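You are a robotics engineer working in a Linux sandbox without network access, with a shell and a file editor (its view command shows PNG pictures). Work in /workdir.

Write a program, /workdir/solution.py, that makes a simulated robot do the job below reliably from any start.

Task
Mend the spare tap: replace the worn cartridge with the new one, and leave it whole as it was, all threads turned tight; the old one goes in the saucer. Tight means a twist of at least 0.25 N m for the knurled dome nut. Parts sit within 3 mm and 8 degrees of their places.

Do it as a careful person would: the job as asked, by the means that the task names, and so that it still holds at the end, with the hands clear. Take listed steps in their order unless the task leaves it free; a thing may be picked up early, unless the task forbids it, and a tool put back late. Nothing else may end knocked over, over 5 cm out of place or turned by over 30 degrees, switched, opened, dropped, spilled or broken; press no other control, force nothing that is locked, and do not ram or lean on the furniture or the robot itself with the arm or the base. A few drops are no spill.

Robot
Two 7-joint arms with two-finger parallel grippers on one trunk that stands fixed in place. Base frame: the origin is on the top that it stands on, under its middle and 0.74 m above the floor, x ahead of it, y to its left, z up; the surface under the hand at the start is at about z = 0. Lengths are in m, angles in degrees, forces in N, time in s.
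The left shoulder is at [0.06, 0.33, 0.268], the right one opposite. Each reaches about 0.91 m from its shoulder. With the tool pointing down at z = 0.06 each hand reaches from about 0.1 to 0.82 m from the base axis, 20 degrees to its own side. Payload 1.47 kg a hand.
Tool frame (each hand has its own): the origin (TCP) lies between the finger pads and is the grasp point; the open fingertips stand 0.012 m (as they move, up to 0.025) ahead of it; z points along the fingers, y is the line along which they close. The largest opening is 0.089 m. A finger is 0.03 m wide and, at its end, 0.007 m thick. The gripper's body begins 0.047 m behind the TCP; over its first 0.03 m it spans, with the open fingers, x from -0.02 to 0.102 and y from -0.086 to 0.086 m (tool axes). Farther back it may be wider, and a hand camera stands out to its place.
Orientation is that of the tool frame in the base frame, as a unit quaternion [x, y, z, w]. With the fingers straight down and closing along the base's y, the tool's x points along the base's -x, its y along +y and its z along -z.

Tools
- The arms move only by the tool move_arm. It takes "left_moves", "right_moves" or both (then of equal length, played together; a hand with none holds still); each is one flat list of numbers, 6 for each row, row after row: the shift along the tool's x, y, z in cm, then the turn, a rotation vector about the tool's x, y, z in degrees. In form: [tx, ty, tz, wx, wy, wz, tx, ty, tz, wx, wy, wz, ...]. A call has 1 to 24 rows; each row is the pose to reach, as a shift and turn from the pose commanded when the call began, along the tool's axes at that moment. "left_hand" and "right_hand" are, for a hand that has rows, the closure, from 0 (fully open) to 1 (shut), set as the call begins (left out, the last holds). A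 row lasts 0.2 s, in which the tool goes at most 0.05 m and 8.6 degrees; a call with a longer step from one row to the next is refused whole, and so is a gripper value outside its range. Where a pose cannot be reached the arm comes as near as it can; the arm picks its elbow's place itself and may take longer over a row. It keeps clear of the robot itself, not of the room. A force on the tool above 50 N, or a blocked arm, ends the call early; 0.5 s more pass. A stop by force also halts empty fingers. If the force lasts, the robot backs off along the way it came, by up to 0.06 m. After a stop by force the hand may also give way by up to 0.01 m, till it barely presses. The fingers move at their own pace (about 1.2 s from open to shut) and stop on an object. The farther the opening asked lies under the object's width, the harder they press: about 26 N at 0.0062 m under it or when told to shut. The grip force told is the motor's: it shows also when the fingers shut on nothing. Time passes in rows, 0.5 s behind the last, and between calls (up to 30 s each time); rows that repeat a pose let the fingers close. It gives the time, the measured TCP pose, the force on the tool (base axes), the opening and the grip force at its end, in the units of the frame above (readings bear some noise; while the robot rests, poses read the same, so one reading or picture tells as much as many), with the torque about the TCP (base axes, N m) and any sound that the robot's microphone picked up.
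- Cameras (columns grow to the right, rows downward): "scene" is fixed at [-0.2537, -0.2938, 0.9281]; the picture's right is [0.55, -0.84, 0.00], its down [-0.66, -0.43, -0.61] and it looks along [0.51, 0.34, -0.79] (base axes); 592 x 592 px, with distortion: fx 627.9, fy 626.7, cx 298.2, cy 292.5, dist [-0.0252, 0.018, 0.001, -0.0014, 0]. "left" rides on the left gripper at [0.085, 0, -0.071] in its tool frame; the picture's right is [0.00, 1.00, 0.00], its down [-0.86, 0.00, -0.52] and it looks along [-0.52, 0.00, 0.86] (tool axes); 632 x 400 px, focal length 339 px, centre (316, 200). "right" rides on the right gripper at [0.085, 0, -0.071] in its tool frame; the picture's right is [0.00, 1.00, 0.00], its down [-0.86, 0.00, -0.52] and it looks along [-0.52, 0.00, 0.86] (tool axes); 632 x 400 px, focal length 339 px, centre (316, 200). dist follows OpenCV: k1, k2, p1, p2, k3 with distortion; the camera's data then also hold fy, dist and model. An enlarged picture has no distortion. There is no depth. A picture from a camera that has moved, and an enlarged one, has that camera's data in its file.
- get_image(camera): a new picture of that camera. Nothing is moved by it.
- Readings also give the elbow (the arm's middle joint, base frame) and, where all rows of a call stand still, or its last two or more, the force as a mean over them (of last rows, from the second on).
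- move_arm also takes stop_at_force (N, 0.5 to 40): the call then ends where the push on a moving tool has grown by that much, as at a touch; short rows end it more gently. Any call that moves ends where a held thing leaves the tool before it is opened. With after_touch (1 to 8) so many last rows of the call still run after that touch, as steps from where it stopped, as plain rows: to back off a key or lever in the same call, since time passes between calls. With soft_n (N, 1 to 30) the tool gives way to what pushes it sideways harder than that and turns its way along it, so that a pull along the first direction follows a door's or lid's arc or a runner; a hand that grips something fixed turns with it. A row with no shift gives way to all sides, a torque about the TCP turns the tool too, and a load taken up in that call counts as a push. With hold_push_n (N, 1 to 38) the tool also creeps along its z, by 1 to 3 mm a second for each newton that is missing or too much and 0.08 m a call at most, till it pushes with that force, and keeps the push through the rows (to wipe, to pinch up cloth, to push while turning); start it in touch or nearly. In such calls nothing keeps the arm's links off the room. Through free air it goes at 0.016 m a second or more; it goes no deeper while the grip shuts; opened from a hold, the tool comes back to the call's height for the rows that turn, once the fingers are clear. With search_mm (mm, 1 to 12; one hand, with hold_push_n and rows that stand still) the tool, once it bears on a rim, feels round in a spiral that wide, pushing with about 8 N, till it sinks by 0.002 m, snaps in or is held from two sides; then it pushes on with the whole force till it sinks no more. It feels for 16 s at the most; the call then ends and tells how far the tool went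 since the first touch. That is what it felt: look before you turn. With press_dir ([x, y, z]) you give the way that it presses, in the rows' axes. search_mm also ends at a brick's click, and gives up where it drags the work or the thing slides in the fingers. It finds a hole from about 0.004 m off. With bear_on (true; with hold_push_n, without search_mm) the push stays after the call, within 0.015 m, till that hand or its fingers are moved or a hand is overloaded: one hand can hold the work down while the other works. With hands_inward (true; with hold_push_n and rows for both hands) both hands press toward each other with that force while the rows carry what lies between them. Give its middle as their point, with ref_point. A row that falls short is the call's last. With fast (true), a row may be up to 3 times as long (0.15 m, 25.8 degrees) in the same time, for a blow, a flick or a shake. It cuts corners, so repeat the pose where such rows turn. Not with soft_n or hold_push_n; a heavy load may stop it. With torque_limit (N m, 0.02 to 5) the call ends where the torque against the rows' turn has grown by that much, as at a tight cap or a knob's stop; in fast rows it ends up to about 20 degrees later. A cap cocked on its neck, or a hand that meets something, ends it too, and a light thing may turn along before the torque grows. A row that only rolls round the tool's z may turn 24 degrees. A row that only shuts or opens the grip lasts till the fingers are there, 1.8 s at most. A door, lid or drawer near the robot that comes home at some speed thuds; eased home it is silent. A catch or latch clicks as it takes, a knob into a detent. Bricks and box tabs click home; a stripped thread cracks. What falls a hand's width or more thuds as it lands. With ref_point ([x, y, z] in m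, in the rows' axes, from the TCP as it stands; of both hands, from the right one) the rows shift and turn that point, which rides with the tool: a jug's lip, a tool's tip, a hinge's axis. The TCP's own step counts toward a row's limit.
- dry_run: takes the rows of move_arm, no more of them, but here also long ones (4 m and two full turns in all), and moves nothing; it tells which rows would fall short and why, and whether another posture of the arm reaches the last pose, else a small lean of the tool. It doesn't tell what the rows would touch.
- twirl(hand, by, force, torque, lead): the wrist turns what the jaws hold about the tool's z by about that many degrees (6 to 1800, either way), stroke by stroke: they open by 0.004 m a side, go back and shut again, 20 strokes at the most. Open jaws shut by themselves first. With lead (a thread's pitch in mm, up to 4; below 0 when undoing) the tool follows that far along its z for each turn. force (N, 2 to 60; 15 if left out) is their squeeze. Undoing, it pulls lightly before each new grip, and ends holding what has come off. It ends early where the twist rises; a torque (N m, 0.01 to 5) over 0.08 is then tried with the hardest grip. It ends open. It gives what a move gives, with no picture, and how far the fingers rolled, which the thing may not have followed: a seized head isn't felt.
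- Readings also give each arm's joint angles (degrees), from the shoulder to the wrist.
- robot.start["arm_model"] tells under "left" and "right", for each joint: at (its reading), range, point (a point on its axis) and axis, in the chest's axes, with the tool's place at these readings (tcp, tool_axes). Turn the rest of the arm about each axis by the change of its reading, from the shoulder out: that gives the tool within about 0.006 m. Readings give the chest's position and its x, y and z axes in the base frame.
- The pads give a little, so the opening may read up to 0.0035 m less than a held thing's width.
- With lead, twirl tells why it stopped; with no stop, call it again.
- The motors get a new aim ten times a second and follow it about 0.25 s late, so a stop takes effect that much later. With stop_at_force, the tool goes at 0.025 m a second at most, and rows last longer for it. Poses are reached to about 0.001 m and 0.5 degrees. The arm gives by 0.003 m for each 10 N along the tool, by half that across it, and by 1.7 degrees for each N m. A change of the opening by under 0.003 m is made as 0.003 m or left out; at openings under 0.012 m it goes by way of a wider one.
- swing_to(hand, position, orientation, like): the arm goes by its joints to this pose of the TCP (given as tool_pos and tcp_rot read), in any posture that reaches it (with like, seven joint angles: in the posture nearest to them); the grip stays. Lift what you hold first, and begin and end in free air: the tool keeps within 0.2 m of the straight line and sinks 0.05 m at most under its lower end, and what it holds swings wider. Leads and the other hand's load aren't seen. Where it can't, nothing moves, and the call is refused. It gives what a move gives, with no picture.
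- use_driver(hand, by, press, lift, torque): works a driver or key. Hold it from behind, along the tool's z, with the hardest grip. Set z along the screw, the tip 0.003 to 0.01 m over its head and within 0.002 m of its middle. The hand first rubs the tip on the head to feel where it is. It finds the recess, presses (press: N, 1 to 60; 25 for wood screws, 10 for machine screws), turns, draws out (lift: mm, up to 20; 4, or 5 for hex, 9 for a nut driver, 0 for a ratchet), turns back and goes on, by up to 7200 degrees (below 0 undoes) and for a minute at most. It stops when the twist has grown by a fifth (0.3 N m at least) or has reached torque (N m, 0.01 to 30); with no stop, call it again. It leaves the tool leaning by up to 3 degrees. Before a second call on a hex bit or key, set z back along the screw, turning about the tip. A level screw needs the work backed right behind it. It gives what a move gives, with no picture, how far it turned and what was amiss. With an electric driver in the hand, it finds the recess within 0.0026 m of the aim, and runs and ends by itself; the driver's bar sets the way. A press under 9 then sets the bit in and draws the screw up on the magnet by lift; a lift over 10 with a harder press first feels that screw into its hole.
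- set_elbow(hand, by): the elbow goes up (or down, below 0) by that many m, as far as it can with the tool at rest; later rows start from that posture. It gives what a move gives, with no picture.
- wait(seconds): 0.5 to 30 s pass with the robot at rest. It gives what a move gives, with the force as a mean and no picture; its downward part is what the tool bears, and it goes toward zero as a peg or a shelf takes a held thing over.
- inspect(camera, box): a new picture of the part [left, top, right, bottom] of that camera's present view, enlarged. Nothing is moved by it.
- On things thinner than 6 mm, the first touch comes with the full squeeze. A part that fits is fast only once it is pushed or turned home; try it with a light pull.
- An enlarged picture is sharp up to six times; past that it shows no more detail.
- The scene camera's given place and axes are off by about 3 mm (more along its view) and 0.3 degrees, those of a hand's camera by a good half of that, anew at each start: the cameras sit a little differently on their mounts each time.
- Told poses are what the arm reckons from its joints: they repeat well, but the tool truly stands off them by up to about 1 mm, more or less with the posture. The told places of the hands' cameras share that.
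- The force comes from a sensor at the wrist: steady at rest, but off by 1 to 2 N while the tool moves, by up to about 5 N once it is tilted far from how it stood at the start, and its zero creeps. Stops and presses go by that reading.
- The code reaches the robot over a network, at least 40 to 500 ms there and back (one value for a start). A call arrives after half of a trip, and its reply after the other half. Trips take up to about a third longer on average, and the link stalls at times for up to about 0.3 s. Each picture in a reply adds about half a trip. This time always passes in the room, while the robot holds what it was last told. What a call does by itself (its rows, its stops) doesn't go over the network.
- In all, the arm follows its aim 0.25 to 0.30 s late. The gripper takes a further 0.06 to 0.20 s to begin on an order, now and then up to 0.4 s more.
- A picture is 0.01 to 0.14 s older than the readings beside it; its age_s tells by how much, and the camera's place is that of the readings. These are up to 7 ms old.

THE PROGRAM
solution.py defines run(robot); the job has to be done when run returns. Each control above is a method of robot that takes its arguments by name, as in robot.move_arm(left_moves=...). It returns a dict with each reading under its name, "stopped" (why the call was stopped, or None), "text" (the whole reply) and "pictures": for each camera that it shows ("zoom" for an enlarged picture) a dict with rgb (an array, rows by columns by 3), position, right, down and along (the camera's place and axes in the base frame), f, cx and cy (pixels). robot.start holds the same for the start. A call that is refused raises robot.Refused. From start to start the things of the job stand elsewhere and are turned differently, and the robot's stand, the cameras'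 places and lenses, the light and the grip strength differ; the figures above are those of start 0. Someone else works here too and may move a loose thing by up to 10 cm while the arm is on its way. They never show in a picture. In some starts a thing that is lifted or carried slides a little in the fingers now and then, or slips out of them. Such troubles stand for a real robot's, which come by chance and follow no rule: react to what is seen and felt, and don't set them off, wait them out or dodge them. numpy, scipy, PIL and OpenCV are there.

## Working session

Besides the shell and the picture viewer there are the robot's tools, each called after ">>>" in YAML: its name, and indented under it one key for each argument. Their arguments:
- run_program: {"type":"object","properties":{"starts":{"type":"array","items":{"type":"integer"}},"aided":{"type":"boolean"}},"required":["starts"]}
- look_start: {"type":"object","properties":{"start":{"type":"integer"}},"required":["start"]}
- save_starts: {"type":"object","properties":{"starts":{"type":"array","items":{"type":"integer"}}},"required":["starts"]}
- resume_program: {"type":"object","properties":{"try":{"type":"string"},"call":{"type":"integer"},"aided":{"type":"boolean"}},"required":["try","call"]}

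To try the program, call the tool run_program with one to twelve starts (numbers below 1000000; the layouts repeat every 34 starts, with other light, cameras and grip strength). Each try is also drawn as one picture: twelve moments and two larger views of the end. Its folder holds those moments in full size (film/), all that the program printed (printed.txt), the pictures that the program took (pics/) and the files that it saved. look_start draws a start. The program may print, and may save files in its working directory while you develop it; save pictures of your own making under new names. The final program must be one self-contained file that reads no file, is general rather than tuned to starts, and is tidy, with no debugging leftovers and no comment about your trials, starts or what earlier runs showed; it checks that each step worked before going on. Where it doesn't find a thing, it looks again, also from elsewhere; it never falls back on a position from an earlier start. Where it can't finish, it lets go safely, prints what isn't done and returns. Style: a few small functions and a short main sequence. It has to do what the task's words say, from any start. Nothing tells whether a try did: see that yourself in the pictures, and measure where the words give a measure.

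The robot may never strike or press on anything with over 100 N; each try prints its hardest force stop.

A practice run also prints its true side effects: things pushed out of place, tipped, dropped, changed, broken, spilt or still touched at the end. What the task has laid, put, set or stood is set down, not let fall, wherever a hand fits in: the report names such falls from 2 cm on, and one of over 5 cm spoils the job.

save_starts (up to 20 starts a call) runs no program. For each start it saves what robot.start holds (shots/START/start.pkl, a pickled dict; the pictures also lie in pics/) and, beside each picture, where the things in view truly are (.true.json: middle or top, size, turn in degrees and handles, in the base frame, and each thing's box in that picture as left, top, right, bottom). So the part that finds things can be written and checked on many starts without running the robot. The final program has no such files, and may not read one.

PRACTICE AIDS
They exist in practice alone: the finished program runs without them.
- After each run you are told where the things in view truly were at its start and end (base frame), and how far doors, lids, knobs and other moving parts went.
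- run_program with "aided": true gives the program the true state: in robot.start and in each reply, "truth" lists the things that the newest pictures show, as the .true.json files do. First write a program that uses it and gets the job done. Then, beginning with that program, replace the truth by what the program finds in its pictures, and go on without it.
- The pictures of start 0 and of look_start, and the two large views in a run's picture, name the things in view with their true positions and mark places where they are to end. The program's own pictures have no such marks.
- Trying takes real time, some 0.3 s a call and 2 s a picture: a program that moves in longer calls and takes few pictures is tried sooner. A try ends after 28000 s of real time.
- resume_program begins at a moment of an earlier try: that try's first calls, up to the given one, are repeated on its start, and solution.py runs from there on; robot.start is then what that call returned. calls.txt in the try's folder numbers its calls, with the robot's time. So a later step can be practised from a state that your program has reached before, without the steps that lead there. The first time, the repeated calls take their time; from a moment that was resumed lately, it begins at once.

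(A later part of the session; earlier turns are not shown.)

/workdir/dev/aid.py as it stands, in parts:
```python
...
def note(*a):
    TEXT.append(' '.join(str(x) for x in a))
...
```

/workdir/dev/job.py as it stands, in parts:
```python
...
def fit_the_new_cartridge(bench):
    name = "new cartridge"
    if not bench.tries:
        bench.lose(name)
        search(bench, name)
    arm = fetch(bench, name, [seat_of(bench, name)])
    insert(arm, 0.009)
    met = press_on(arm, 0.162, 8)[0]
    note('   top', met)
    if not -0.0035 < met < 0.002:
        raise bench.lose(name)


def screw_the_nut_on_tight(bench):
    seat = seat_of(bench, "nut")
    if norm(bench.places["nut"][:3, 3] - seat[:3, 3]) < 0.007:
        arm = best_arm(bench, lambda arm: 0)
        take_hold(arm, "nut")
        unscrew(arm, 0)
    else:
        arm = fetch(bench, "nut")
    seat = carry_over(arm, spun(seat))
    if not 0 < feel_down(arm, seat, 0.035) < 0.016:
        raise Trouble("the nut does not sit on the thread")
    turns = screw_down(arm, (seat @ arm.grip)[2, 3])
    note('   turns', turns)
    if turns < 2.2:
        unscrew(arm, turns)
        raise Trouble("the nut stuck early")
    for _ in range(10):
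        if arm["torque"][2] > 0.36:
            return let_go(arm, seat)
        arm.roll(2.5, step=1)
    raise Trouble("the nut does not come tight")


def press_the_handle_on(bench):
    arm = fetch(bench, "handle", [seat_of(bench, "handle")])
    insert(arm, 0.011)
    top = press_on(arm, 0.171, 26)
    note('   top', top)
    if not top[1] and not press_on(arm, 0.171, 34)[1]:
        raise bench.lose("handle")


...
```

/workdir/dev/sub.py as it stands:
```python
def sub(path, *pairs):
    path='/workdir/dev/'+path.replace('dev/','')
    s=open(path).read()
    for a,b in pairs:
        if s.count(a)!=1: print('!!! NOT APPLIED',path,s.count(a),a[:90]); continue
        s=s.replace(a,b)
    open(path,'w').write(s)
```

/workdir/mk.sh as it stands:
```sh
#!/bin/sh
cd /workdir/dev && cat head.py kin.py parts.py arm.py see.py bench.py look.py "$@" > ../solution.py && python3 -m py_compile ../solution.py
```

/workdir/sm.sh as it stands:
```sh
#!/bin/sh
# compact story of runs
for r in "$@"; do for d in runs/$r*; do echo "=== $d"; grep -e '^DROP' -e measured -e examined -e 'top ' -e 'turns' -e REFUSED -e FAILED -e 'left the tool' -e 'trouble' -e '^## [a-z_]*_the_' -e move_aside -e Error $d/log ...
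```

```bash
cd /workdir/dev; cat look.py; cat aid.py slip.py sub.py
```

```text
# ---------------------------------------------------------------- looking round

def seat_of(bench, name):
    return bench.places["tap"] @ PARTS[name].seat


def set_tap(bench, handle):
    bench.places["tap"] = handle @ inv(HANDLE.seat)
    for name in ("handle", "nut", "worn cartridge"):
        bench.places[name] = seat_of(bench, name)


def best_arm(bench, cost):
    """The arm that does a thing most easily, the one at the tap by choice; the other one is parked."""
    arm, other = sorted(bench.arms, key=lambda arm: min(cost(arm), 99) + 10 * (arm is not bench.main))
    if norm(other.pose[:3, 3] - other.chain.poses(PARKED[None])[0, :3, 3]) > 0.02:
        other.travel(PARKED)
    return arm


def measure(bench, camera, view, name, place):
    """The part's pose by an enlarged picture, if the view shows it about there and lying the same way."""
    part = PARTS[name]
    for half in (0.012, 0.12):
        rough = locate([view], name, patch(part.foot(place), half), [place])[0][1]
        if rough is None:
            continue
        close = bench.zoom(camera, view, apply(rough, (0, 0, part.middle)), abs(part.edges[:, 0, :2]).max() + 0.025)
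        score, pose = locate([close], name, patch(part.foot(rough), 0.006), [rough])[0]
        if score < (0.62 if abs(place[2, 2]) > 0.99 else 0.48):
            continue
        if name == "handle" or abs(pose[2, 2]) < 0.99:
            return pose
        pose = frame(pose[:3, 3], place[:3, :3])
        if name != "new cartridge":
            return pose
        lug = find_lug([close], pose)
        return lug if lug is not None else pose if norm(pose[:2, 3] - place[:2, 3]) < 0.005 else None
    return None


def spot_tap(bench, views):
    """The tap's pose by its bracket and the dots on its handle."""
    for _, pose in locate(list(views.values()), "tap", AREA, PARTS["tap"].rests)[:3]:
        for camera in views if pose is not None else ():
            dots = apply(pose @ HANDLE.seat, DOTS).mean(0)
            handle = find_dots(bench.zoom(camera, views[camera], dots, 0.03), dots[2])[0]
            if handle is not None:
                return handle @ inv(HANDLE.seat)
    return None


def survey(bench):
    """Map the bench and find the tap, the saucer and the new cartridge, from further places if need be."""
    wanted = ("tap", "saucer", "new cartridge")
    for x, y in ((0.2, 0.18), (0.27, 0.42), (0.12, 0.12)):
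        for arm in sorted(bench.arms, key=lambda arm: abs(arm.pose[1, 3])):
            arm.jaws(0.015)
            with suppress(Trouble):
                arm.approach([standing(x, y if arm.side == "left" else -y, 0.52, 180) @ DOWN @ inv(CAMERA)], 0.015, rise=0)
        views = {camera: bench.picture(camera) for camera in ("left", "right", "scene")}
        for view in views.values():
            bench.map_from(view)
        for name in set(wanted) - set(bench.places):
            score, pose = (1, spot_tap(bench, views)) if name == "tap" else locate(list(views.values()), name, AREA, [UPRIGHT])[0]
            if pose is not None and score > 0.45:
                bench.places[name] = pose
        if len(bench.places) == len(wanted):
            set_tap(bench, seat_of(bench, "handle"))
            return bench.chart()
    raise Trouble("not found: " + ", ".join(set(wanted) - set(bench.places)))


def calibrate(arm):
    """Look at the handle's dots with the wrist rolled several ways: this tells how the camera sits, and where the tap is."""
    bench, handle = arm.bench, arm.bench.places["handle"]
    arm.jaws(0.065)
    bench.wanted = "handle"
    arm.approach([handle @ grip for grip in HANDLE.grips], 0.065)
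    arm.at_tap, hover, sights = arm.q, arm.aim, []
    for roll in (*np.linspace(*arm.free_roll(0.065), 3), None):
        if roll is None:
            arm.swing(arm.at_tap, hover)
            arm.move(up(-0.055) @ hover, stop_at_force=8)
        else:
            arm.swing(arm.rolled(arm.at_tap, roll), hover @ turn("z", roll))
        close = bench.zoom(arm.side, bench.picture(arm.side), apply(handle, DOTS).mean(0), 0.015)
        pixels = find_dots(close, apply(handle, DOTS)[0, 2])[1]
        if pixels is not None:
            sights.append((close, pixels))
    arm.move(hover)
    if len(sights) < 2:
        raise Trouble("the handle's dots were not seen")

    def poses(v):
        return frame(v[:3], Rot.from_rotvec(v[3:6]).as_matrix()), handle @ standing(*v[6:])

    def errors(v):
        mount, place = poses(v)
        off = [(view.project(apply(place, DOTS), view.told @ mount) - pixels) / view.scale(place[:3, 3]) for view, pixels in sights]
        return np.r_[np.ravel(off) / 0.0001, v / [0.002, 0.002, 0.002, 0.003, 0.003, 0.003, 1, 1, 0.0007, 99]]

    bench.mounts[arm.side], handle = poses(least_squares(errors, np.zeros(10), x_scale="jac").x)
    set_tap(bench, handle)


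def look_round(bench, point, distance, radius=None):
    """Views of a point from three sides, enlarged to that radius if one is given."""
    sides = [[standing(*point, yaw + off) @ DOWN @ turn("y", -lean) @ up(-distance - back) @ inv(CAMERA)
              for off in (-35, 0, 35) for lean, back in ((31, 0), (31, 0.1), (15, 0.05))] for yaw in (60, 180, 300)]
    arm = best_arm(bench, lambda arm: sum(min(arm.postures(goals, WIDE, 0, 6, alone=True)[1].min(), 25) for goals in sides))
    arm.jaws(WIDE)
    views = []
    for goals in sides:
        with suppress(Blocked):
            arm.approach(goals, WIDE, rise=0)
            view = bench.picture(arm.side)
            views.append(bench.zoom(arm.side, view, point, radius) if radius else view)
    return views


def likely_points(bench, name):
    """Where a lost part may be: where it was last, then wherever something looks like it from afar."""
    last, tap = bench.lost[name], bench.places["tap"][:3, 3]
    yield last
    for middle in (last * (1, 1, 0), tap + (0, 0.25, 0), tap - (0, 0.25, 0)):
        views = look_round(bench, np.r_[np.clip(middle[0], 0.12, 0.3), middle[1:]], 0.5) + [bench.picture("scene")]
        points = bench.resting(patch(middle, 0.3))
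        seen = []
        for score, pose in locate(views, name, points, PARTS[name].rests):
            if score > 0.3 and len(seen) < 3 and all(norm(pose[:3, 3] - other) > 0.05 for other in seen):
                seen.append(pose[:3, 3])
                yield PARTS[name].foot(pose)
        yield tap + (0, 0, 0.2)


def examine(bench, name, point):
    """The part's pose if it lies near the point, on the bench or on top of the tap, and how sure that is."""
    part, tap = PARTS[name], bench.places["tap"][:3, 3]
    if point[2] > 0.08 and norm(point[:2] - tap[:2]) < 0.06 and part.seat is not None:
        views = look_round(bench, tap + (0, 0, 0.14), 0.25, 0.06 + 0.03 * (name == "handle"))
        tilts = range(15, 50 if name == "handle" else 180, 15)
        attitudes = [UPRIGHT, DOWN] + [pose for tilt in tilts for pose in spun(turn("y", tilt), int(16 / np.sin(np.radians(tilt))))]
        if name == "handle":
            attitudes = [pose @ turn("z", yaw) for pose in attitudes[::2] for yaw in range(0, 360, 12)]
        points = patch(tap, 0.021, part.seat[2, 3] + np.arange(-0.004, 0.045, 0.007))
    else:
        views = look_round(bench, point * (1, 1, 0) + (0, 0, 0.02), 0.31, 0.09)
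        points, attitudes = bench.resting(patch(point, 0.065)), part.rests
    score, pose = locate(views, name, points, attitudes, level=False)[0] if len(views) > 1 else (0, None)
    if score < 0.65:
        return 0, None
    if tilt_of(pose) > 8:
        return score, pose if name == "handle" else pose @ turn("z", np.degrees(np.arctan2(pose[2, 1], pose[2, 0])))
    floor = bench.floor(pose[:3, 3])
    pose = standing(*pose[:2, 3], floor if pose[2, 3] < floor + 0.008 else pose[2, 3], yaw_of(pose))
    if name not in ("handle", "saucer") and norm(pose[:3, 3] - seat_of(bench, name)[:3, 3]) < 0.007:
        return score, seat_of(bench, name)
    lug = find_lug(views, pose) if name == "new cartridge" else None
    return score, pose if lug is None else lug


def search(bench, name):
    """Find a lost part: take a clear sight of it at once, a doubtful one only when a few more places show none better."""
    best = 0, None
    for count, point in enumerate(likely_points(bench, name)):
        best = max(best, examine(bench, name, point), key=lambda found: found[0])
        if best[0] > 0.83 or best[0] and count >= 3:
            break
    if best[1] is None:
        raise Trouble(f"the {name} is nowhere to be seen")
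    bench.places[name] = best[1]
    del bench.lost[name]


# ---- dev only
import pickle, time, traceback
np.set_printoptions(precision=4, suppress=True, linewidth=200)
LOG, TEXT = [], []
TRUE_NAMES = {"handle": "tap handle", "nut": "knurled dome nut", "saucer": "scrap tray"}
def note(*a):
    TEXT.append(' '.join(str(x) for x in a))
_call = Bench.call
def logged_call(self, control, **kw):
    t = time.process_time()
    try:
        r = _call(self, control, **kw)
    except Blocked as e:
        LOG.append(dict(control=control, kw=kw, refused=str(e))); note(len(LOG), control, 'REFUSED', e); raise
    e = {k: v for k, v in self.state.items() if k not in ('pictures', 'arm_model')}
    e['pics'] = {c: {k: v for k, v in p.items() if k != 'rgb'} for c, p in (r.get('pictures') or {}).items()}
    e.update(control=control, kw=kw, places={k: v.copy() for k, v in self.places.items()}, tag=TAG[0],
             holds={a.side: (a.holds, a.grip) for a in self.arms}, mounts={k: v.copy() for k, v in self.mounts.items()})
    LOG.append(e)
    SEEN.update({t['name']: t for t in r.get('truth') or []})
    side = kw.get('hand') or ('left' if 'left_moves' in kw else 'right' if 'right_moves' in kw else None)
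    extra = ' | '.join(l for l in r['text'].split('\n') if l and not l.startswith(('left_', 'right_', 'chest', 'time', 'left joints', 'right joints', 'stopped in')))
    if side and control != 'dry_run':
        a = [a for a in self.arms if a.side == side][0]
        opts = {k: v for k, v in kw.items() if not k.endswith('moves') and k not in ('hand', 'position', 'orientation', 'like')}
        note(len(LOG), '%.1f' % r['time_s'], control, side[0], opts or '', 'p', a['tool_pos'], 'yaw %.1f' % yaw_of(a.pose), 'F', a['wrist_force'], 'Tz', a['torque'][2], 'o', a['opening'], 'g', a['grip_force'],
             'q', a['joint angles'].round().astype(int), ('STOP ' + str(r['stopped'])[:90]) if r['stopped'] else '', extra[:300])
    else:
        note(len(LOG), control, kw.get('camera', ''), TAG[0], extra[:260] if control == 'dry_run' else '')
    return r
Bench.call = logged_call
TAG = ['']
_route = Arm.route
def logged_route(self, goal):
    t = time.process_time()
    try:
        way = _route(self, goal)
    except Blocked:
        note('  route FAILED', self.side, np.degrees(self.q).round(), np.degrees(goal).round(), self.room(np.array([self.q, goal]), self.hand()).round(3).tolist(), '%.1f s' % (time.process_time() - t)); raise
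    note('  route', self.side, len(way), 'legs; room', self.room(np.array([self.q, goal]), self.hand()).round(3).tolist(), '%.1f s' % (time.process_time() - t))
    return way
Arm.route = logged_route
def true_place(bench, name):
    for t in bench.state.get('truth') or []:
        if t['name'] == TRUE_NAMES.get(name, name) or t['name'] == name:
            return place_of(name, t)
def place_of(name, t):
    if name == 'saucer':
        c = t.get('top') or t['centre']; return standing(c[0], c[1], 0, 0)
    yaw = t['yaw'] + (180 if name == 'handle' else -90 if 'cartridge' in name else 0)
    off = 0.035 if name == 'handle' else 0.0015 if 'cartridge' in name else 0
    return standing(t['centre'][0], t['centre'][1], t['foot_top_z'][0], yaw) @ frame((-off, 0, 0))
def tagged(fn):
    def inner(*a, **k):
        old = TAG[0]; TAG[0] = fn.__name__ + ':' + next((x for x in a[1:] if isinstance(x, str) and x in PARTS), '')
        note('##', TAG[0])
        try: return fn(*a, **k)
        except Trouble as e: note('## trouble', e); raise
        finally: TAG[0] = old
    inner.__name__ = fn.__name__
    return inner
for _n in 'survey calibrate take_hold lift carry_over put_aside insert move_aside stand_up fetch unscrew screw_down press_on search examine clear_hands find_the_things take_off_the_handle take_off_the_nut put_the_worn_cartridge_in_the_saucer fit_the_new_cartridge screw_the_nut_on_tight press_the_handle_on'.split():
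    if _n in globals(): globals()[_n] = tagged(globals()[_n])
SEEN = {}
CENTRE = {'nut': (0, 0, .0145), 'handle': (.035, 0, .021), 'worn cartridge': (0, 0, .0325), 'new cartridge': (0.0015, 0, .0325), 'saucer': (0, 0, .012)}
def compare(name, pose):
    t = SEEN.get(TRUE_NAMES.get(name, name))
    if pose is None: return 'None true %s' % (t and (t.get('centre') or t.get('top'), t.get('tilt')),)
    out = '%s tilt %.0f yaw %.0f' % (pose[:3, 3].round(3), tilt_of(pose), yaw_of(pose))
    if t: out += ' err %s true tilt %s yaw %.0f' % (((apply(pose, CENTRE[name]) - (t.get('centre') or t['top'])) * 1000).round(1), t.get('tilt'), (yaw_of(place_of(name, t))))
    return out
_measure = measure
def measure(bench, camera, view, name, place):
    pose = _measure(bench, camera, view, name, place); note('   measured', name, compare(name, pose)); return pose
_examine = examine
def examine(bench, name, point):
    t = time.process_time(); s, pose = _examine(bench, name, point); note('   examined', name, point.round(2), '%.2f' % s, compare(name, pose), '%.0f s' % (time.process_time() - t)); return s, pose
_locate = locate
def locate(views, name, *a, **k):
    r = _locate(views, name, *a, **k); note('     locate', name, len(views), ' '.join('%.2f@%.2f,%.2f/%.0f' % (s, p[0, 3], p[1, 3], tilt_of(p)) for s, p in r[:4] if p is not None)); return r
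_set_tap = set_tap
def set_tap(bench, handle):
    _set_tap(bench, handle); note('   tap', bench.places['tap'][:3, 3], round(yaw_of(handle), 2), {k: v[:3, 3] * 1000 for k, v in bench.mounts.items()})
_spots = Bench.free_spots
def logged_spots(self, arms):
    spots = [s for _, s in zip(range(12), _spots(self, arms))]
    im = np.zeros(self.bare.shape + (3,), np.uint8); im[self.low] = (90, 60, 40); im[self.bare] = (120, 200, 220); im[self.open == 0] = (0, 0, 120)
    im[self.beside(np.vstack([self.things(), MAST] + [a.chain.column for a in self.arms])) < 0] = (255, 255, 255)
    im = cv2.resize(im, None, fx=4, fy=4, interpolation=cv2.INTER_NEAREST)
    for k, (p, m) in enumerate(spots):
        cv2.putText(im, str(k), (int((p[1] + 0.7) * 400) - 3, int((p[0] + 0.3) * 400) + 6), 0, 0.4, (255, 0, 0), 1)
    cv2.imwrite('map_%03d.png' % len(LOG), im); note('   spots', [(p[:2].round(2).tolist(), round(float(m), 3)) for p, m in spots])
    return iter(spots)
Bench.free_spots = logged_spots
_run = run
def run(robot):
    LOG.clear(); TEXT.clear(); t = time.process_time()
    try:
        _run(robot)
    except Exception:
        note(traceback.format_exc()); print(traceback.format_exc()[-200:])
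    pickle.dump(dict(log=LOG, start={k: v for k, v in robot.start.items() if k != 'pictures'}), open('log.pkl', 'wb'))
    open('log.txt', 'w').write('\n'.join(TEXT))
    print('calls', len(LOG), 'sim', [e for e in LOG if 'time_s' in e][-1]['time_s'] if LOG else 0, 'cpu %.0f' % (time.process_time() - t))
# ---- dev only: lets go of carried parts at random, to practise the recovery
DROP = dict(left=3, rng=None, p=0.15, high=0.35)
_logged = Bench.call
def slipping_call(self, control, **kw):
    if DROP['rng'] is None:
        DROP['rng'] = np.random.default_rng(int(self.robot.start['pictures']['scene']['f'] * 1000))
    rng = DROP['rng']
    arm = next((a for a in self.arms if a.holds and a.side == kw.get('hand')), None)
    if control == 'swing_to' and arm and DROP['left'] and not arm.rough and rng.random() < DROP['p'] * (1.3 if arm.pose[2, 3] > 0.17 else 0.7):
        DROP['left'] -= 1
        step = arm.pose[:3, :3].T @ (np.array(kw['position']) - arm.pose[:3, 3]); step *= min(1, 0.06 / norm(step))
        note('DROP', arm.holds, arm.pose[:3, 3])
        r = _logged(self, 'move_arm', **{arm.side + '_moves': np.ravel([np.r_[100 * step * k / 3, 0, 0, 0] for k in (1, 2, 3)]).tolist(), arm.side + '_hand': float(1 - (arm.width + 0.02) / WIDE)})
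        return {**r, 'stopped': 'slip'}
    return _logged(self, control, **kw)
Bench.call = slipping_call
_run2 = run
def run(robot):
    DROP.update(left=3, rng=None)
    _run2(robot)
def sub(path, *pairs):
    path='/workdir/dev/'+path.replace('dev/','')
    s=open(path).read()
    for a,b in pairs:
        if s.count(a)!=1: print('!!! NOT APPLIED',path,s.count(a),a[:90]); continue
        s=s.replace(a,b)
    open(path,'w').write(s)
```

View /workdir/start0/pics/000_scene.png

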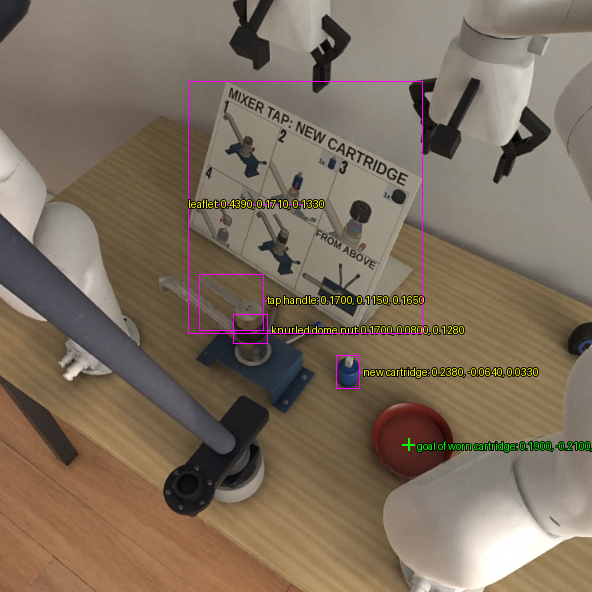

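```bash
cd /workdir/dev; mkdir -p v3; cp *.py v3/; python3 - <<'E'
from sub import sub
sub('job.py',("    note('   top', met)\n",""),("    note('   turns', turns)\n",""),("    note('   top', top)\n",""))
sub('aid.py',("_set_tap = set_tap\n","""_press_on, _screw_down = press_on, screw_down
def press_on(*a):
    r = _press_on(*a); note('   top ', r); return r
def screw_down(*a):
    r = _screw_down(*a); note('   turns', r); return r
_set_tap = set_tap
"""))
E
cd ..; ./mk.sh job.py; grep -n "note(" solution.py; wc solution.py
```

```text
 1318  7926 63544 solution.py
```

>>> run_program:
  starts: [273,275]

```text
start 273: the program ran to its end; ended at 420 s after 230 calls; force stops 0; side effects: none; picture: runs/023_start273/film.png
truly, at the start (base frame, m): new cartridge middle [0.048, 0.129, 0.033], turned 2.0 degrees; knurled dome nut middle [0.17, 0.08, 0.128], turned -90.0 degrees; tap handle middle [0.17, 0.115, 0.165], turned -90.0 degrees; scrap tray top [0.166, -0.138, 0.004], turned 97.0 degrees; leaflet middle [0.437, 0.176, 0.133], turned -81.0 degrees; saucer middle [0.166, -0.138, 0.012], turned 97.0 degrees
truly, at the end (base frame, m): new cartridge middle [0.169, 0.08, 0.129], turned -88.0 degrees; knurled dome nut middle [0.17, 0.08, 0.128], turned -89.0 degrees; tap handle middle [0.169, 0.115, 0.165], turned -88.0 degrees; worn cartridge middle [0.165, -0.135, 0.037], turned -98.0 degrees; scrap tray top [0.166, -0.138, 0.004], turned 97.0 degrees; leaflet middle [0.437, 0.176, 0.133], turned -81.0 degrees; saucer middle [0.166, -0.138, 0.012], turned 97.0 degrees
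The tap is mended.

start 275: the program ran to its end; ended at 452 s after 269 calls; force stops 0; side effects: none; picture: runs/023_start275/film.png
truly, at the start (base frame, m): new cartridge middle [0.036, -0.101, 0.033], turned -124.0 degrees; knurled dome nut middle [0.17, 0.13, 0.128], turned -90.0 degrees; tap handle middle [0.17, 0.165, 0.165], turned -90.0 degrees; scrap tray top [0.19, -0.021, 0.004], turned -46.0 degrees; leaflet middle [0.455, 0.174, 0.133], turned -90.0 degrees
truly, at the end (base frame, m): knurled dome nut middle [0.17, 0.13, 0.128], turned -169.0 degrees; tap handle middle [0.17, 0.165, 0.165], turned -90.0 degrees; worn cartridge middle [0.187, -0.018, 0.037], turned -92.0 degrees; scrap tray top [0.19, -0.021, 0.004], turned -46.0 degrees; saucer middle [0.19, -0.021, 0.012], turned -46.0 degrees; leaflet middle [0.455, 0.174, 0.133], turned -90.0 degrees
fit_the_new_cartridge: the new cartridge does not go in
The tap is mended.
```

```bash
cd /workdir; ls runs/023_start275; sed -n 140,200p runs/023_start275/calls.txt | cut -c1-220
```

```text
calls.txt
film
film.png
pics
printed.txt
solution.py
140 226.0 s swing_to
141 227.1 s swing_to
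142 228.4 s swing_to
143 229.7 s swing_to
144 230.0 s dry_run
145 230.9 s move_arm
146 232.0 s move_arm
147 237.4 s move_arm
148 246.2 s move_arm
149 249.0 s move_arm
150 251.5 s swing_to
151 252.7 s swing_to
152 254.0 s swing_to
153 255.2 s swing_to
154 255.5 s dry_run
155 256.4 s move_arm
156 259.9 s move_arm
157 261.2 s move_arm
158 262.5 s move_arm
159 264.2 s move_arm
160 265.7 s move_arm
161 266.7 s swing_to
162 266.9 s dry_run
163 267.1 s get_image
164 267.5 s inspect
165 268.8 s move_arm
166 271.6 s move_arm
167 273.1 s move_arm
168 277.1 s move_arm
169 278.5 s swing_to
170 279.7 s swing_to
171 280.9 s swing_to
172 282.2 s swing_to
173 282.4 s dry_run
174 283.3 s move_arm
175 284.4 s move_arm
176 289.9 s move_arm
177 291.3 s move_arm
178 292.7 s move_arm
179 294.4 s move_arm
180 295.9 s move_arm
181 297.3 s move_arm
182 301.5 s move_arm
183 303.9 s move_arm
184 305.4 s move_arm
185 307.5 s move_arm
186 310.1 s swing_to
187 310.3 s dry_run
188 310.5 s get_image
189 310.9 s inspect
190 312.2 s move_arm
191 314.9 s move_arm
192 317.0 s move_arm
193 320.9 s move_arm
194 322.5 s swing_to
195 323.7 s swing_to
196 324.8 s swing_to
197 326.0 s swing_to
198 327.1 s swing_to
199 328.4 s swing_to
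200 328.7 s dry_run
```

View /workdir/runs/023_start275/film.png

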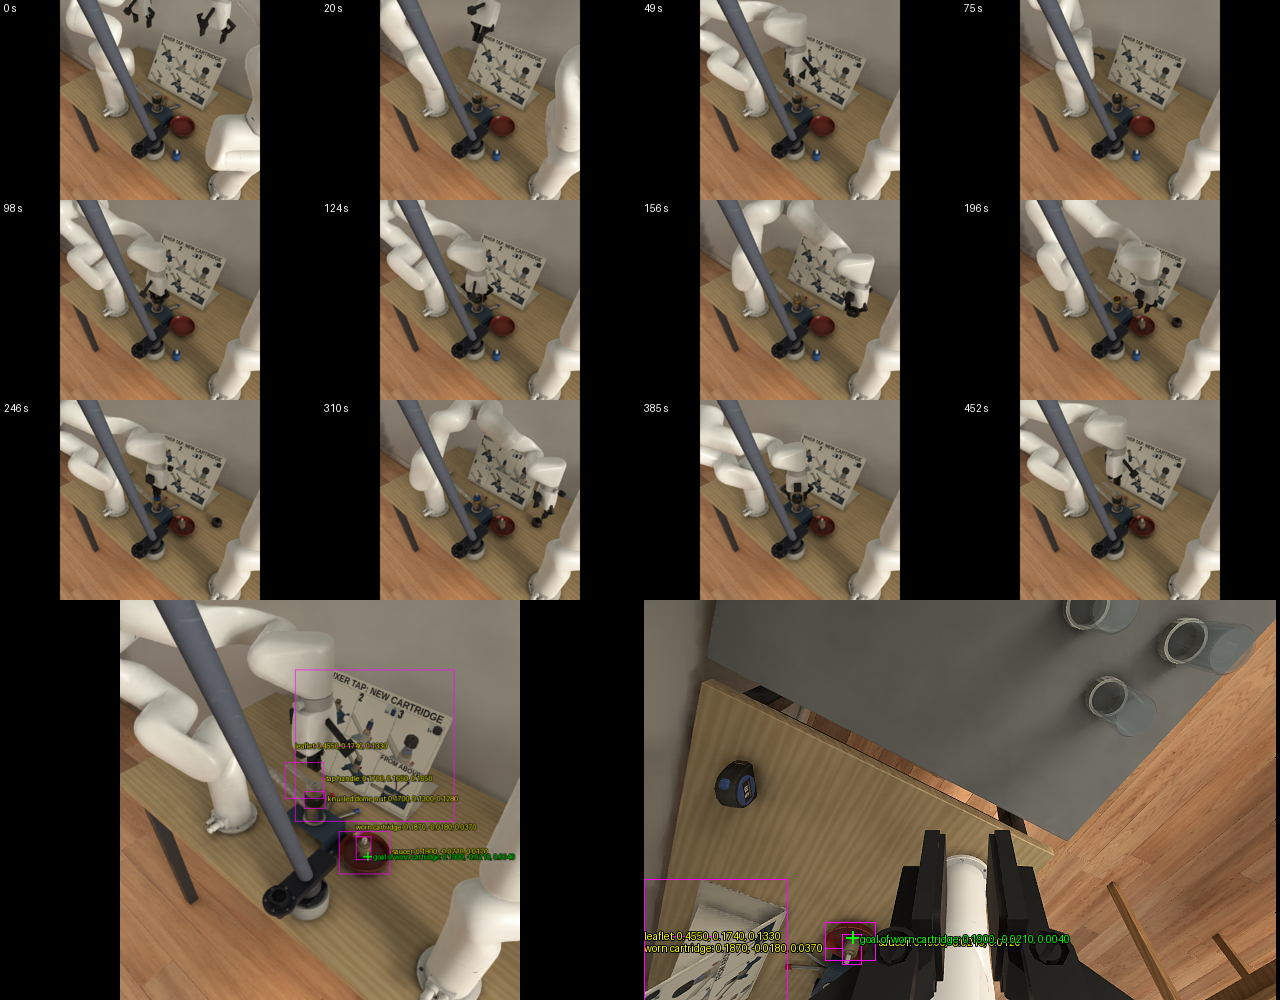

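```bash
cd /workdir; ./mk.sh job.py aid.py
```

```text
(no output)
```

>>> run_program:
  starts: [287,290,303,274,276,277,278,279,280,281,282,283]
  aided: true

```text
start 287: the program ran to its end; ended at 408 s after 227 calls; force stops 0; side effects: none; picture: runs/024_start287/film.png
truly, at the start (base frame, m): new cartridge middle [0.29, 0.127, 0.033], turned 101.0 degrees; knurled dome nut middle [0.13, 0.02, 0.128], turned 90.0 degrees; tap handle middle [0.13, -0.015, 0.165], turned 90.0 degrees; scrap tray top [0.241, 0.292, 0.004], turned -139.0 degrees; saucer middle [0.241, 0.292, 0.012], turned -139.0 degrees
truly, at the end (base frame, m): knurled dome nut middle [0.13, 0.02, 0.128], turned 173.0 degrees; tap handle middle [0.13, -0.015, 0.165], turned 90.0 degrees; worn cartridge middle [0.241, 0.291, 0.037], turned 107.0 degrees; scrap tray top [0.241, 0.292, 0.004], turned -139.0 degrees; leaflet middle [-0.173, 0.002, 0.133], turned 93.0 degrees; saucer middle [0.241, 0.292, 0.012], turned -139.0 degrees
The tap is mended.
calls 227 sim 407.6 cpu 15

start 290: the program ran to its end; ended at 1047 s after 683 calls; force stops 1, the hardest at 56 N; side effects: none; picture: runs/024_start290/film.png
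truly, at the start (base frame, m): new cartridge middle [0.245, 0.303, 0.033], turned -146.0 degrees; knurled dome nut middle [0.08, 0.17, 0.128], turned 90.0 degrees; tap handle middle [0.08, 0.135, 0.165], turned 90.0 degrees; scrap tray top [0.06, 0.46, 0.004], turned 90.0 degrees
truly, at the end (base frame, m): new cartridge middle [0.081, 0.17, 0.129], turned 90.0 degrees; knurled dome nut middle [0.08, 0.17, 0.128], turned 169.0 degrees; tap handle middle [0.08, 0.135, 0.165], turned 91.0 degrees; worn cartridge middle [0.057, 0.461, 0.037], turned -132.0 degrees; scrap tray top [0.06, 0.46, 0.004], turned 90.0 degrees; leaflet middle [-0.215, 0.143, 0.133], turned 101.0 degrees; saucer middle [0.06, 0.46, 0.012], turned 90.0 degrees
take_off_the_nut: the right arm was stopped on its way
put_the_worn_cartridge_in_the_saucer: the saucer is not where it should be
press_the_handle_on: the right arm cannot get there
press_the_handle_on: the right arm cannot get there
press_the_handle_on: the right arm cannot get there
press_the_handle_on: the right arm cannot get there
press_the_handle_on: the right arm cannot get there
press_the_handle_on: the right arm cannot get there
press_the_handle_on: the right arm cannot get there
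press_the_handle_on: the right arm cannot get there
press_the_handle_on: the right arm cannot get there
press_the_handle_on: the right arm cannot get there
press_the_handle_on: the right arm cannot get there
The tap is mended.
calls 683 sim 1046.7 cpu 118

start 303: the program ran to its end; ended at 2141 s after 1320 calls; force stops 1, the hardest at 50 N; side effects: none; picture: runs/024_start303/film.png
truly, at the start (base frame, m): new cartridge middle [0.18, 0.292, 0.033], turned -117.0 degrees; knurled dome nut middle [0.08, 0.17, 0.128], turned 90.0 degrees; tap handle middle [0.08, 0.135, 0.165], turned 90.0 degrees; scrap tray top [0.06, 0.46, 0.004], turned 90.0 degrees
truly, at the end (base frame, m): new cartridge middle [0.179, 0.291, 0.033], turned -115.0 degrees; knurled dome nut middle [0.15, -0.102, 0.015], turned 47.0 degrees; tap handle middle [0.238, 0.01, 0.021], turned 120.0 degrees; worn cartridge middle [0.266, 0.173, 0.033], turned -1.0 degrees; scrap tray top [0.06, 0.46, 0.004], turned 90.0 degrees; saucer middle [0.06, 0.46, 0.012], turned 90.0 degrees
find_the_things: the handle's dots were not seen
find_the_things: the handle's dots were not seen
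find_the_things: the handle's dots were not seen
find_the_things: the handle's dots were not seen
find_the_things: the handle's dots were not seen
find_the_things: the handle's dots were not seen
find_the_things: the handle's dots were not seen
take_off_the_nut: the right arm was stopped on its way
take_off_the_nut: the nut is not where it should be
put_the_worn_cartridge_in_the_saucer: the saucer is not where it should be
put_the_worn_cartridge_in_the_saucer: the worn cartridge is not where it should be
put_the_worn_cartridge_in_the_saucer: the saucer is not where it should be
put_the_worn_cartridge_in_the_saucer: the worn cartridge is not where it should be
put_the_worn_cartridge_in_the_saucer: the worn cartridge is not where it should be
put_the_worn_cartridge_in_the_saucer: the worn cartridge is not where it should be
put_the_worn_cartridge_in_the_saucer: the saucer is not where it should be
put_the_worn_cartridge_in_the_saucer: the worn cartridge is not where it should be
put_the_worn_cartridge_in_the_saucer: the saucer is not where it should be
put_the_worn_cartridge_in_the_saucer: the saucer is not where it should be
put_the_worn_cartridge_in_the_saucer: the worn cartridge is not where it should be
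put_the_worn_cartridge_in_the_saucer: the worn cartridge is not where it should be
Not done: put the worn cartridge in the saucer, fit the new cartridge, screw the nut on tight, press the handle on
calls 1320 sim 2140.6 cpu 237

start 274: the program ran to its end; ended at 3242 s after 1989 calls; force stops 0; side effects: none; picture: runs/024_start274/film.png
truly, at the start (base frame, m): new cartridge middle [0.075, -0.079, 0.033], turned 18.0 degrees; knurled dome nut middle [0.17, 0.18, 0.128], turned -90.0 degrees; tap handle middle [0.17, 0.215, 0.165], turned -90.0 degrees; scrap tray top [0.19, -0.11, 0.004], turned -90.0 degrees; leaflet middle [0.421, 0.204, 0.133], turned -85.0 degrees
truly, at the end (base frame, m): new cartridge middle [0.169, 0.18, 0.129], turned -89.0 degrees; knurled dome nut middle [0.17, 0.18, 0.128], turned -111.0 degrees; tap handle middle [0.222, 0.026, 0.017], turned 31.0 degrees; worn cartridge middle [0.185, -0.113, 0.037], turned -94.0 degrees; scrap tray top [0.189, -0.114, 0.004], turned -92.0 degrees; saucer middle [0.189, -0.114, 0.012], turned -92.0 degrees; leaflet middle [0.437, 0.21, 0.133], turned -81.0 degrees; tape measure middle [0.52, -0.29, 0.033], turned -70.0 degrees
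solution.py:1106: RuntimeWarning: invalid value encountered in scalar multiply
  arm = best_arm(bench, lambda arm: grip_costs(arm, name, False, targets)[2].min() * (name != "nut"))
screw_the_nut_on_tight: the nut cannot be taken
press_the_handle_on: the handle is not where it should be
press_the_handle_on: the handle is not where it should be
press_the_handle_on: the handle cannot be stood up
press_the_handle_on: the handle cannot be stood up
press_the_handle_on: the handle is not where it should be
press_the_handle_on: the handle is not where it should be
press_the_handle_on: the handle is not where it should be
press_the_handle_on: the handle cannot be stood up
press_the_handle_on: the handle is not where it should be
press_the_handle_on: the handle is not where it should be
press_the_handle_on: the handle is not where it should be
press_the_handle_on: the handle is not where it should be
Not done: press the handle on
calls 1989 sim 3242.3 cpu 550

start 276: the program ran to its end; ended at 682 s after 402 calls; force stops 0; side effects: none; picture: runs/024_start276/film.png
truly, at the start (base frame, m): new cartridge middle [0.091, -0.04, 0.033], turned 103.0 degrees; knurled dome nut middle [0.17, 0.08, 0.128], turned -90.0 degrees; tap handle middle [0.17, 0.115, 0.165], turned -90.0 degrees; scrap tray top [0.19, -0.21, 0.004], turned -90.0 degrees; leaflet middle [0.466, 0.194, 0.133], turned -90.0 degrees; saucer middle [0.19, -0.21, 0.012], turned -90.0 degrees
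truly, at the end (base frame, m): knurled dome nut middle [0.17, 0.08, 0.128], turned -45.0 degrees; tap handle middle [0.17, 0.115, 0.165], turned -90.0 degrees; worn cartridge middle [0.19, -0.208, 0.037], turned -137.0 degrees; scrap tray top [0.19, -0.21, 0.004], turned -90.0 degrees; leaflet middle [0.466, 0.194, 0.133], turned -90.0 degrees; saucer middle [0.19, -0.21, 0.012], turned -90.0 degrees
fit_the_new_cartridge: the new cartridge does not go in
solution.py:1106: RuntimeWarning: invalid value encountered in scalar multiply
  arm = best_arm(bench, lambda arm: grip_costs(arm, name, False, targets)[2].min() * (name != "nut"))
screw_the_nut_on_tight: the nut cannot be taken
The tap is mended.
calls 402 sim 682.2 cpu 48

start 277: the program ran to its end; ended at 368 s after 226 calls; force stops 0; side effects: none; picture: runs/024_start277/film.png
truly, at the start (base frame, m): new cartridge middle [0.014, -0.1, 0.033], turned 91.0 degrees; knurled dome nut middle [0.17, 0.08, 0.128], turned -90.0 degrees; tap handle middle [0.17, 0.115, 0.165], turned -90.0 degrees; leaflet middle [0.456, -0.005, 0.133], turned -100.0 degrees; saucer middle [0.19, -0.21, 0.012], turned -90.0 degrees
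truly, at the end (base frame, m): knurled dome nut middle [0.17, 0.08, 0.128], turned 27.0 degrees; tap handle middle [0.17, 0.115, 0.165], turned -90.0 degrees; worn cartridge middle [0.188, -0.21, 0.037], turned -92.0 degrees; scrap tray top [0.19, -0.21, 0.004], turned -90.0 degrees; leaflet middle [0.456, -0.005, 0.133], turned -100.0 degrees; saucer middle [0.19, -0.21, 0.012], turned -90.0 degrees
The tap is mended.
calls 226 sim 367.7 cpu 15

start 278: the program ran to its end; ended at 734 s after 410 calls; force stops 0; side effects: none; picture: runs/024_start278/film.png
truly, at the start (base frame, m): new cartridge middle [0.127, -0.074, 0.033], turned 130.0 degrees; knurled dome nut middle [0.17, 0.08, 0.128], turned -90.0 degrees; tap handle middle [0.17, 0.115, 0.165], turned -90.0 degrees; scrap tray top [0.19, -0.21, 0.004], turned -90.0 degrees; leaflet middle [0.428, 0.035, 0.133], turned -85.0 degrees; saucer middle [0.19, -0.21, 0.012], turned -90.0 degrees
truly, at the end (base frame, m): knurled dome nut middle [0.17, 0.08, 0.128], turned 14.0 degrees; tap handle middle [0.17, 0.115, 0.165], turned -90.0 degrees; worn cartridge middle [0.189, -0.21, 0.037], turned -87.0 degrees; scrap tray top [0.19, -0.21, 0.004], turned -90.0 degrees; leaflet middle [0.428, 0.035, 0.133], turned -85.0 degrees; saucer middle [0.19, -0.21, 0.012], turned -90.0 degrees
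solution.py:1106: RuntimeWarning: invalid value encountered in scalar multiply
  arm = best_arm(bench, lambda arm: grip_costs(arm, name, False, targets)[2].min() * (name != "nut"))
screw_the_nut_on_tight: the nut is not where it should be
The tap is mended.
calls 410 sim 734.0 cpu 113

start 279: the program ran to its end; ended at 600 s after 362 calls; force stops 0; side effects: none; picture: runs/024_start279/film.png
truly, at the start (base frame, m): new cartridge middle [0.111, -0.04, 0.033], turned 46.0 degrees; knurled dome nut middle [0.17, 0.08, 0.128], turned -90.0 degrees; tap handle middle [0.17, 0.115, 0.165], turned -90.0 degrees; scrap tray top [0.19, -0.21, 0.004], turned -90.0 degrees; leaflet middle [0.481, 0.131, 0.133], turned -96.0 degrees
truly, at the end (base frame, m): knurled dome nut middle [0.17, 0.08, 0.128], turned -96.0 degrees; tap handle middle [0.17, 0.115, 0.165], turned -90.0 degrees; worn cartridge middle [0.186, -0.208, 0.037], turned -112.0 degrees; scrap tray top [0.19, -0.21, 0.004], turned -90.0 degrees; leaflet middle [0.481, 0.131, 0.133], turned -96.0 degrees; saucer middle [0.19, -0.21, 0.012], turned -90.0 degrees
solution.py:1106: RuntimeWarning: invalid value encountered in scalar multiply
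  arm = best_arm(bench, lambda arm: grip_costs(arm, name, False, targets)[2].min() * (name != "nut"))
screw_the_nut_on_tight: the nut cannot be taken
The tap is mended.
calls 362 sim 599.6 cpu 43

start 280: the program ran to its end; ended at 382 s after 230 calls; force stops 0; side effects: none; picture: runs/024_start280/film.png
truly, at the start (base frame, m): new cartridge middle [0.039, 0.094, 0.033], turned -101.0 degrees; knurled dome nut middle [0.17, 0.13, 0.128], turned -90.0 degrees; tap handle middle [0.17, 0.165, 0.165], turned -90.0 degrees; scrap tray top [0.19, -0.16, 0.004], turned -90.0 degrees; leaflet middle [0.429, 0.096, 0.133], turned -100.0 degrees
truly, at the end (base frame, m): knurled dome nut middle [0.17, 0.13, 0.128], turned 27.0 degrees; tap handle middle [0.17, 0.165, 0.165], turned -90.0 degrees; worn cartridge middle [0.185, -0.16, 0.037], turned -91.0 degrees; scrap tray top [0.19, -0.16, 0.004], turned -90.0 degrees; leaflet middle [0.429, 0.096, 0.133], turned -100.0 degrees; saucer middle [0.19, -0.16, 0.012], turned -90.0 degrees
The tap is mended.
calls 230 sim 382.1 cpu 15

start 281: the program ran to its end; ended at 459 s after 295 calls; force stops 0; side effects: none; picture: runs/024_start281/film.png
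truly, at the start (base frame, m): new cartridge middle [0.005, -0.125, 0.033], turned -60.0 degrees; knurled dome nut middle [0.17, -0.02, 0.128], turned -90.0 degrees; tap handle middle [0.17, 0.015, 0.165], turned -90.0 degrees; scrap tray top [0.178, -0.196, 0.004], turned 79.0 degrees; leaflet middle [0.464, -0.054, 0.133], turned -100.0 degrees
truly, at the end (base frame, m): knurled dome nut middle [0.17, -0.02, 0.128], turned -2.0 degrees; tap handle middle [0.17, 0.015, 0.165], turned -90.0 degrees; worn cartridge middle [0.175, -0.199, 0.037], turned -99.0 degrees; scrap tray top [0.178, -0.196, 0.004], turned 79.0 degrees; saucer middle [0.178, -0.196, 0.012], turned 79.0 degrees; leaflet middle [0.464, -0.054, 0.133], turned -100.0 degrees
find_the_things: not found: new cartridge
take_off_the_nut: the nut is not where it should be
The tap is mended.
calls 295 sim 459.0 cpu 21

start 282: the simulator could not run this start; take another

start 283: the program ran to its end; ended at 450 s after 231 calls; force stops 0; side effects: none; picture: runs/024_start283/film.png
truly, at the start (base frame, m): new cartridge middle [0.109, -0.061, 0.033], turned 48.0 degrees; knurled dome nut middle [0.17, 0.08, 0.128], turned -90.0 degrees; tap handle middle [0.17, 0.115, 0.165], turned -90.0 degrees; leaflet middle [0.43, -0.032, 0.133], turned -94.0 degrees
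truly, at the end (base frame, m): knurled dome nut middle [0.17, 0.08, 0.128], turned 32.0 degrees; tap handle middle [0.171, 0.115, 0.165], turned -91.0 degrees; worn cartridge middle [0.186, -0.206, 0.037], turned -98.0 degrees; scrap tray top [0.19, -0.21, 0.004], turned -90.0 degrees; leaflet middle [0.43, -0.032, 0.133], turned -94.0 degrees; saucer middle [0.19, -0.21, 0.012], turned -90.0 degrees
The tap is mended.
calls 231 sim 450.1 cpu 15
```

```bash
cd /workdir; W=170 ./sm.sh 024_start276 024_start278 024_start281 | cut -c1-170
```

```text
=== runs/024_start276
## find_the_things:
## take_off_the_handle:
## take_off_the_nut:
## put_the_worn_c._in_the_saucer:
 measured saucer [ 0.191 -0.211 0. ] tilt 0 yaw -3 err [ 1.1 -1.3 8. ] true tilt None yaw 0
## fit_the_new_c.:
 examined new c. [ 0.09 -0.04 0. ] 1.03 [ 0.09 -0.041 0. ] tilt 0 yaw 12 err [ 0. -0.3 -0.5] true tilt 0 yaw 13 1 s
 measured new c. [ 0.09 -0.041 0. ] tilt 0 yaw 16 err [ 0. -0.1 -0.5] true tilt 0 yaw 13
## trouble the new c. does not go in
## fit_the_new_c.:
 measured new c. [ 0.168 -0.081 0. ] tilt 0 yaw 124 err [-1.1 -1.1 -0.5] true tilt 0 yaw 121
 top ((-0.0007999999999999952), False)
## screw_the_nut_on_tight:
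## trouble the right arm cannot get there
## move_aside:nut
 measured nut [ 0.311 0.518 -0. ] tilt 0 yaw -30 err [ 0.9 -1.6 -0.5] true tilt 0 yaw 105
 examined nut [0.31 0.52 0. ] 1.08 [0.31 0.52 0. ] tilt 0 yaw -1 err [ 0.7 0.3 -0.5] true tilt 0 yaw 105 1 s
## trouble the right arm cannot get there
## move_aside:nut
 measured nut [0.309 0.52 0. ] tilt 0 yaw -1 err [ 0. -0.5 -0.5] true tilt 0 yaw 105
 examined nut [0.31 0.52 0. ] 1.09 [0.31 0.52 0. ] tilt 0 yaw 2 err [ 0.5 0.2 -0.5] true tilt 0 yaw 90 1 s
## trouble the right arm cannot get there
## move_aside:nut
 measured nut [0.31 0.52 0. ] tilt 0 yaw 2 err [-0.2 0.1 -0.5] true tilt 0 yaw 90
 examined nut [0.31 0.52 0. ] 1.09 [0.311 0.52 0. ] tilt 0 yaw 3 err [ 0.7 -0.1 -0.5] true tilt 0 yaw 89 1 s
## trouble the nut cannot be taken
## screw_the_nut_on_tight:
## trouble the right arm cannot get there
## move_aside:nut
 measured nut [0.311 0.519 0. ] tilt 0 yaw 3 err [ 0.6 -1.2 -0.5] true tilt 0 yaw 89
 examined nut [ 0.39 -0.12 0. ] 1.11 [ 0.39 -0.12 0. ] tilt 0 yaw 4 err [-1.9 -1.1 -0.5] true tilt 0 yaw -19 1 s
 measured nut [ 0.391 -0.121 -0. ] tilt 0 yaw 4 err [-0.5 -2.1 -0.5] true tilt 0 yaw -19
 turns 2.6897222222222226
## press_the_handle_on:
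 measured handle [ 0.26 -0.072 -0. ] tilt 0 yaw 90 err [-0. -1.8 -0. ] true tilt 0 yaw 90
 top ((0.0007000000000000062), True)
=== runs/024_start278
## find_the_things:
## take_off_the_handle:
## take_off_the_nut:
## put_the_worn_c._in_the_saucer:
 measured saucer [ 0.192 -0.209 0. ] tilt 0 yaw 3 err [2.3 1.2 8. ] true tilt None yaw 0
## fit_the_new_c.:
 examined new c. [ 0.13 -0.08 0. ] 1.05 [ 0.127 -0.074 0. ] tilt 0 yaw 40 err [ 1. 0.7 -0.5] true tilt 0 yaw 40 1 s
 measured new c. [ 0.126 -0.075 0. ] tilt 0 yaw 42 err [ 0.5 0.5 -0.5] true tilt 0 yaw 40
 top ((-0.0009000000000000119), False)
## screw_the_nut_on_tight:
## trouble the right arm cannot get there
## move_aside:nut
 measured nut [0.372 0.391 0. ] tilt 0 yaw -60 err [ 1.6 1. -0.5] true tilt 0 yaw 71
 examined nut [0.37 0.39 0. ] 1.12 [0.37 0.391 0. ] tilt 0 yaw 5 err [ 0.6 1.3 -0.5] true tilt 0 yaw 56 2 s
## trouble the right arm cannot get there
## move_aside:nut
 measured nut [ 0.37 0.392 -0. ] tilt 0 yaw 5 err [ 1. 1.9 -0.5] true tilt 0 yaw 56
 examined nut [0.37 0.39 0. ] 1.12 [0.369 0.39 0. ] tilt 0 yaw 1 err [ 0.4 1.1 -0.5] true tilt 0 yaw 37 2 s
## trouble the right arm cannot get there
## move_aside:nut
 measured nut [0.37 0.39 0. ] tilt 0 yaw 1 err [ 1. 1. -0.5] true tilt 0 yaw 37
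## trouble the nut lost
 examined nut [0.37 0.39 0. ] 1.09 [0.424 0.374 0. ] tilt 0 yaw -3 err [ 1.1 0.6 -0.5] true tilt 0 yaw 49 1 s
## screw_the_nut_on_tight:
## trouble the right arm cannot get there
## move_aside:nut
 measured nut [0.423 0.374 0. ] tilt 0 yaw -3 err [ 0. 1.5 -0.5] true tilt 0 yaw 49
 route FAILED left [ -4. -7. -3. 148. -1. 39. 126.] [ 92. 9. -0. 129. 0. 42. 61.] [[0.062, 0.06], [0.05, 0.052]] 7.0 s
 route FAILED left [ -4. -7. -3. 148. -1. 39. 126.] [ 95. 9. -3. 129. 1. 42. 1.] [[0.062, 0.044], [0.05, 0.052]] 6.5 s
 route FAILED left [ -4. -7. -3. 148. -1. 39. 126.] [ 75. 9. 17. 129. -4. 42. 34.] [[0.062, 0.058], [0.05, 0.052]] 6.3 s
 route FAILED left [ -4. -7. -3. 148. -1. 39. 126.] [ 92. 9. -1. 129. 0. 42. 61.] [[0.062, 0.06], [0.05, 0.052]] 6.6 s
 route FAILED left [ -4. -7. -3. 148. -1. 39. 126.] [ 91. 9. 0. 129. -0. 42. 31.] [[0.062, 0.058], [0.05, 0.052]] 6.2 s
 route FAILED left [ -4. -7. -3. 148. -1. 39. 126.] [ 89. 9. 2. 129. -1. 42. 2.] [[0.062, 0.044], [0.05, 0.052]] 6.9 s
## trouble the left arm cannot get there
 route FAILED left [ -4. -7. -3. 148. -1. 39. 126.] [ 92. 14. 3. 122. -1. 44. 125.] [[0.062, 0.058], [0.05, 0.056]] 6.8 s
 route FAILED left [ -4. -7. -3. 148. -1. 39. 126.] [ 97. 14. -2. 122. 1. 44. 64.] [[0.062, 0.055], [0.05, 0.056]] 7.1 s
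 examined nut [ 0.02 -0.16 0. ] 1.07 [ 0.02 -0.16 0. ] tilt 0 yaw -10 err [ 0.5 1.4 -0.5] true tilt 0 yaw -24 1 s
## trouble the right arm cannot get there
## move_aside:nut
 measured nut [ 0.019 -0.161 0. ] tilt 0 yaw -10 err [ 0.3 0.1 -0.5] true tilt 0 yaw -24
 examined nut [ 0.05 -0.13 0. ] 1.13 [ 0.051 -0.129 0. ] tilt 0 yaw -2 err [ 0.8 0.6 -0.5] true tilt 0 yaw 31 2 s
 measured nut [ 0.051 -0.13 0. ] tilt 0 yaw -2 err [ 1. 0.2 -0.5] true tilt 0 yaw 31
 turns 2.7222222222222223
## press_the_handle_on:
 measured handle [ 0.26 -0.072 0. ] tilt 0 yaw 90 err [ 0.6 -0.9 -0. ] true tilt 0 yaw 90
 top ((0.0008999999999999841), True)
=== runs/024_start281
## find_the_things:
## trouble not found: new c.
## find_the_things:
## take_off_the_handle:
## take_off_the_nut:
140 220.5 move_arm l {'stop_at_force': 6} p [0.3886 0.2799 0.0794] yaw 89.8 SLIP stopped in row 2 (left hand): the held thing left the tool; the commanded pose is now the
## trouble the nut lost
 examined nut [0.39 0.28 0.06] 1.10 [0.383 0.278 0. ] tilt 0 yaw 3 err [-1.4 -0.3 -0.5] true tilt 0 yaw 68 1 s
## take_off_the_nut:
## put_the_worn_c._in_the_saucer:
 measured saucer [ 0.177 -0.197 0. ] tilt 0 yaw -9 err [-1.1 -0.6 8. ] true tilt None yaw 0
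## fit_the_new_c.:
 examined new c. [ 0. -0.13 0. ] 0.98 [ 0.005 -0.124 0. ] tilt 0 yaw -149 err [-1.4 0.1 -0.5] true tilt 0 yaw -150 1 s
 measured new c. [ 0.005 -0.124 0. ] tilt 0 yaw -151 err [-1.4 0.5 -0.5] true tilt 0 yaw -150
 top ((-0.0005999999999999894), False)
## screw_the_nut_on_tight:
 measured nut [0.383 0.277 0. ] tilt 0 yaw 3 err [-0.5 -1. -0.5] true tilt 0 yaw 68
 turns 2.9811111111111113
## press_the_handle_on:
 measured handle [0.3 0.169 0. ] tilt 0 yaw 119 err [-0.4 -1. -0. ] true tilt 0 yaw 120
 top ((0.0005999999999999894), True)
```

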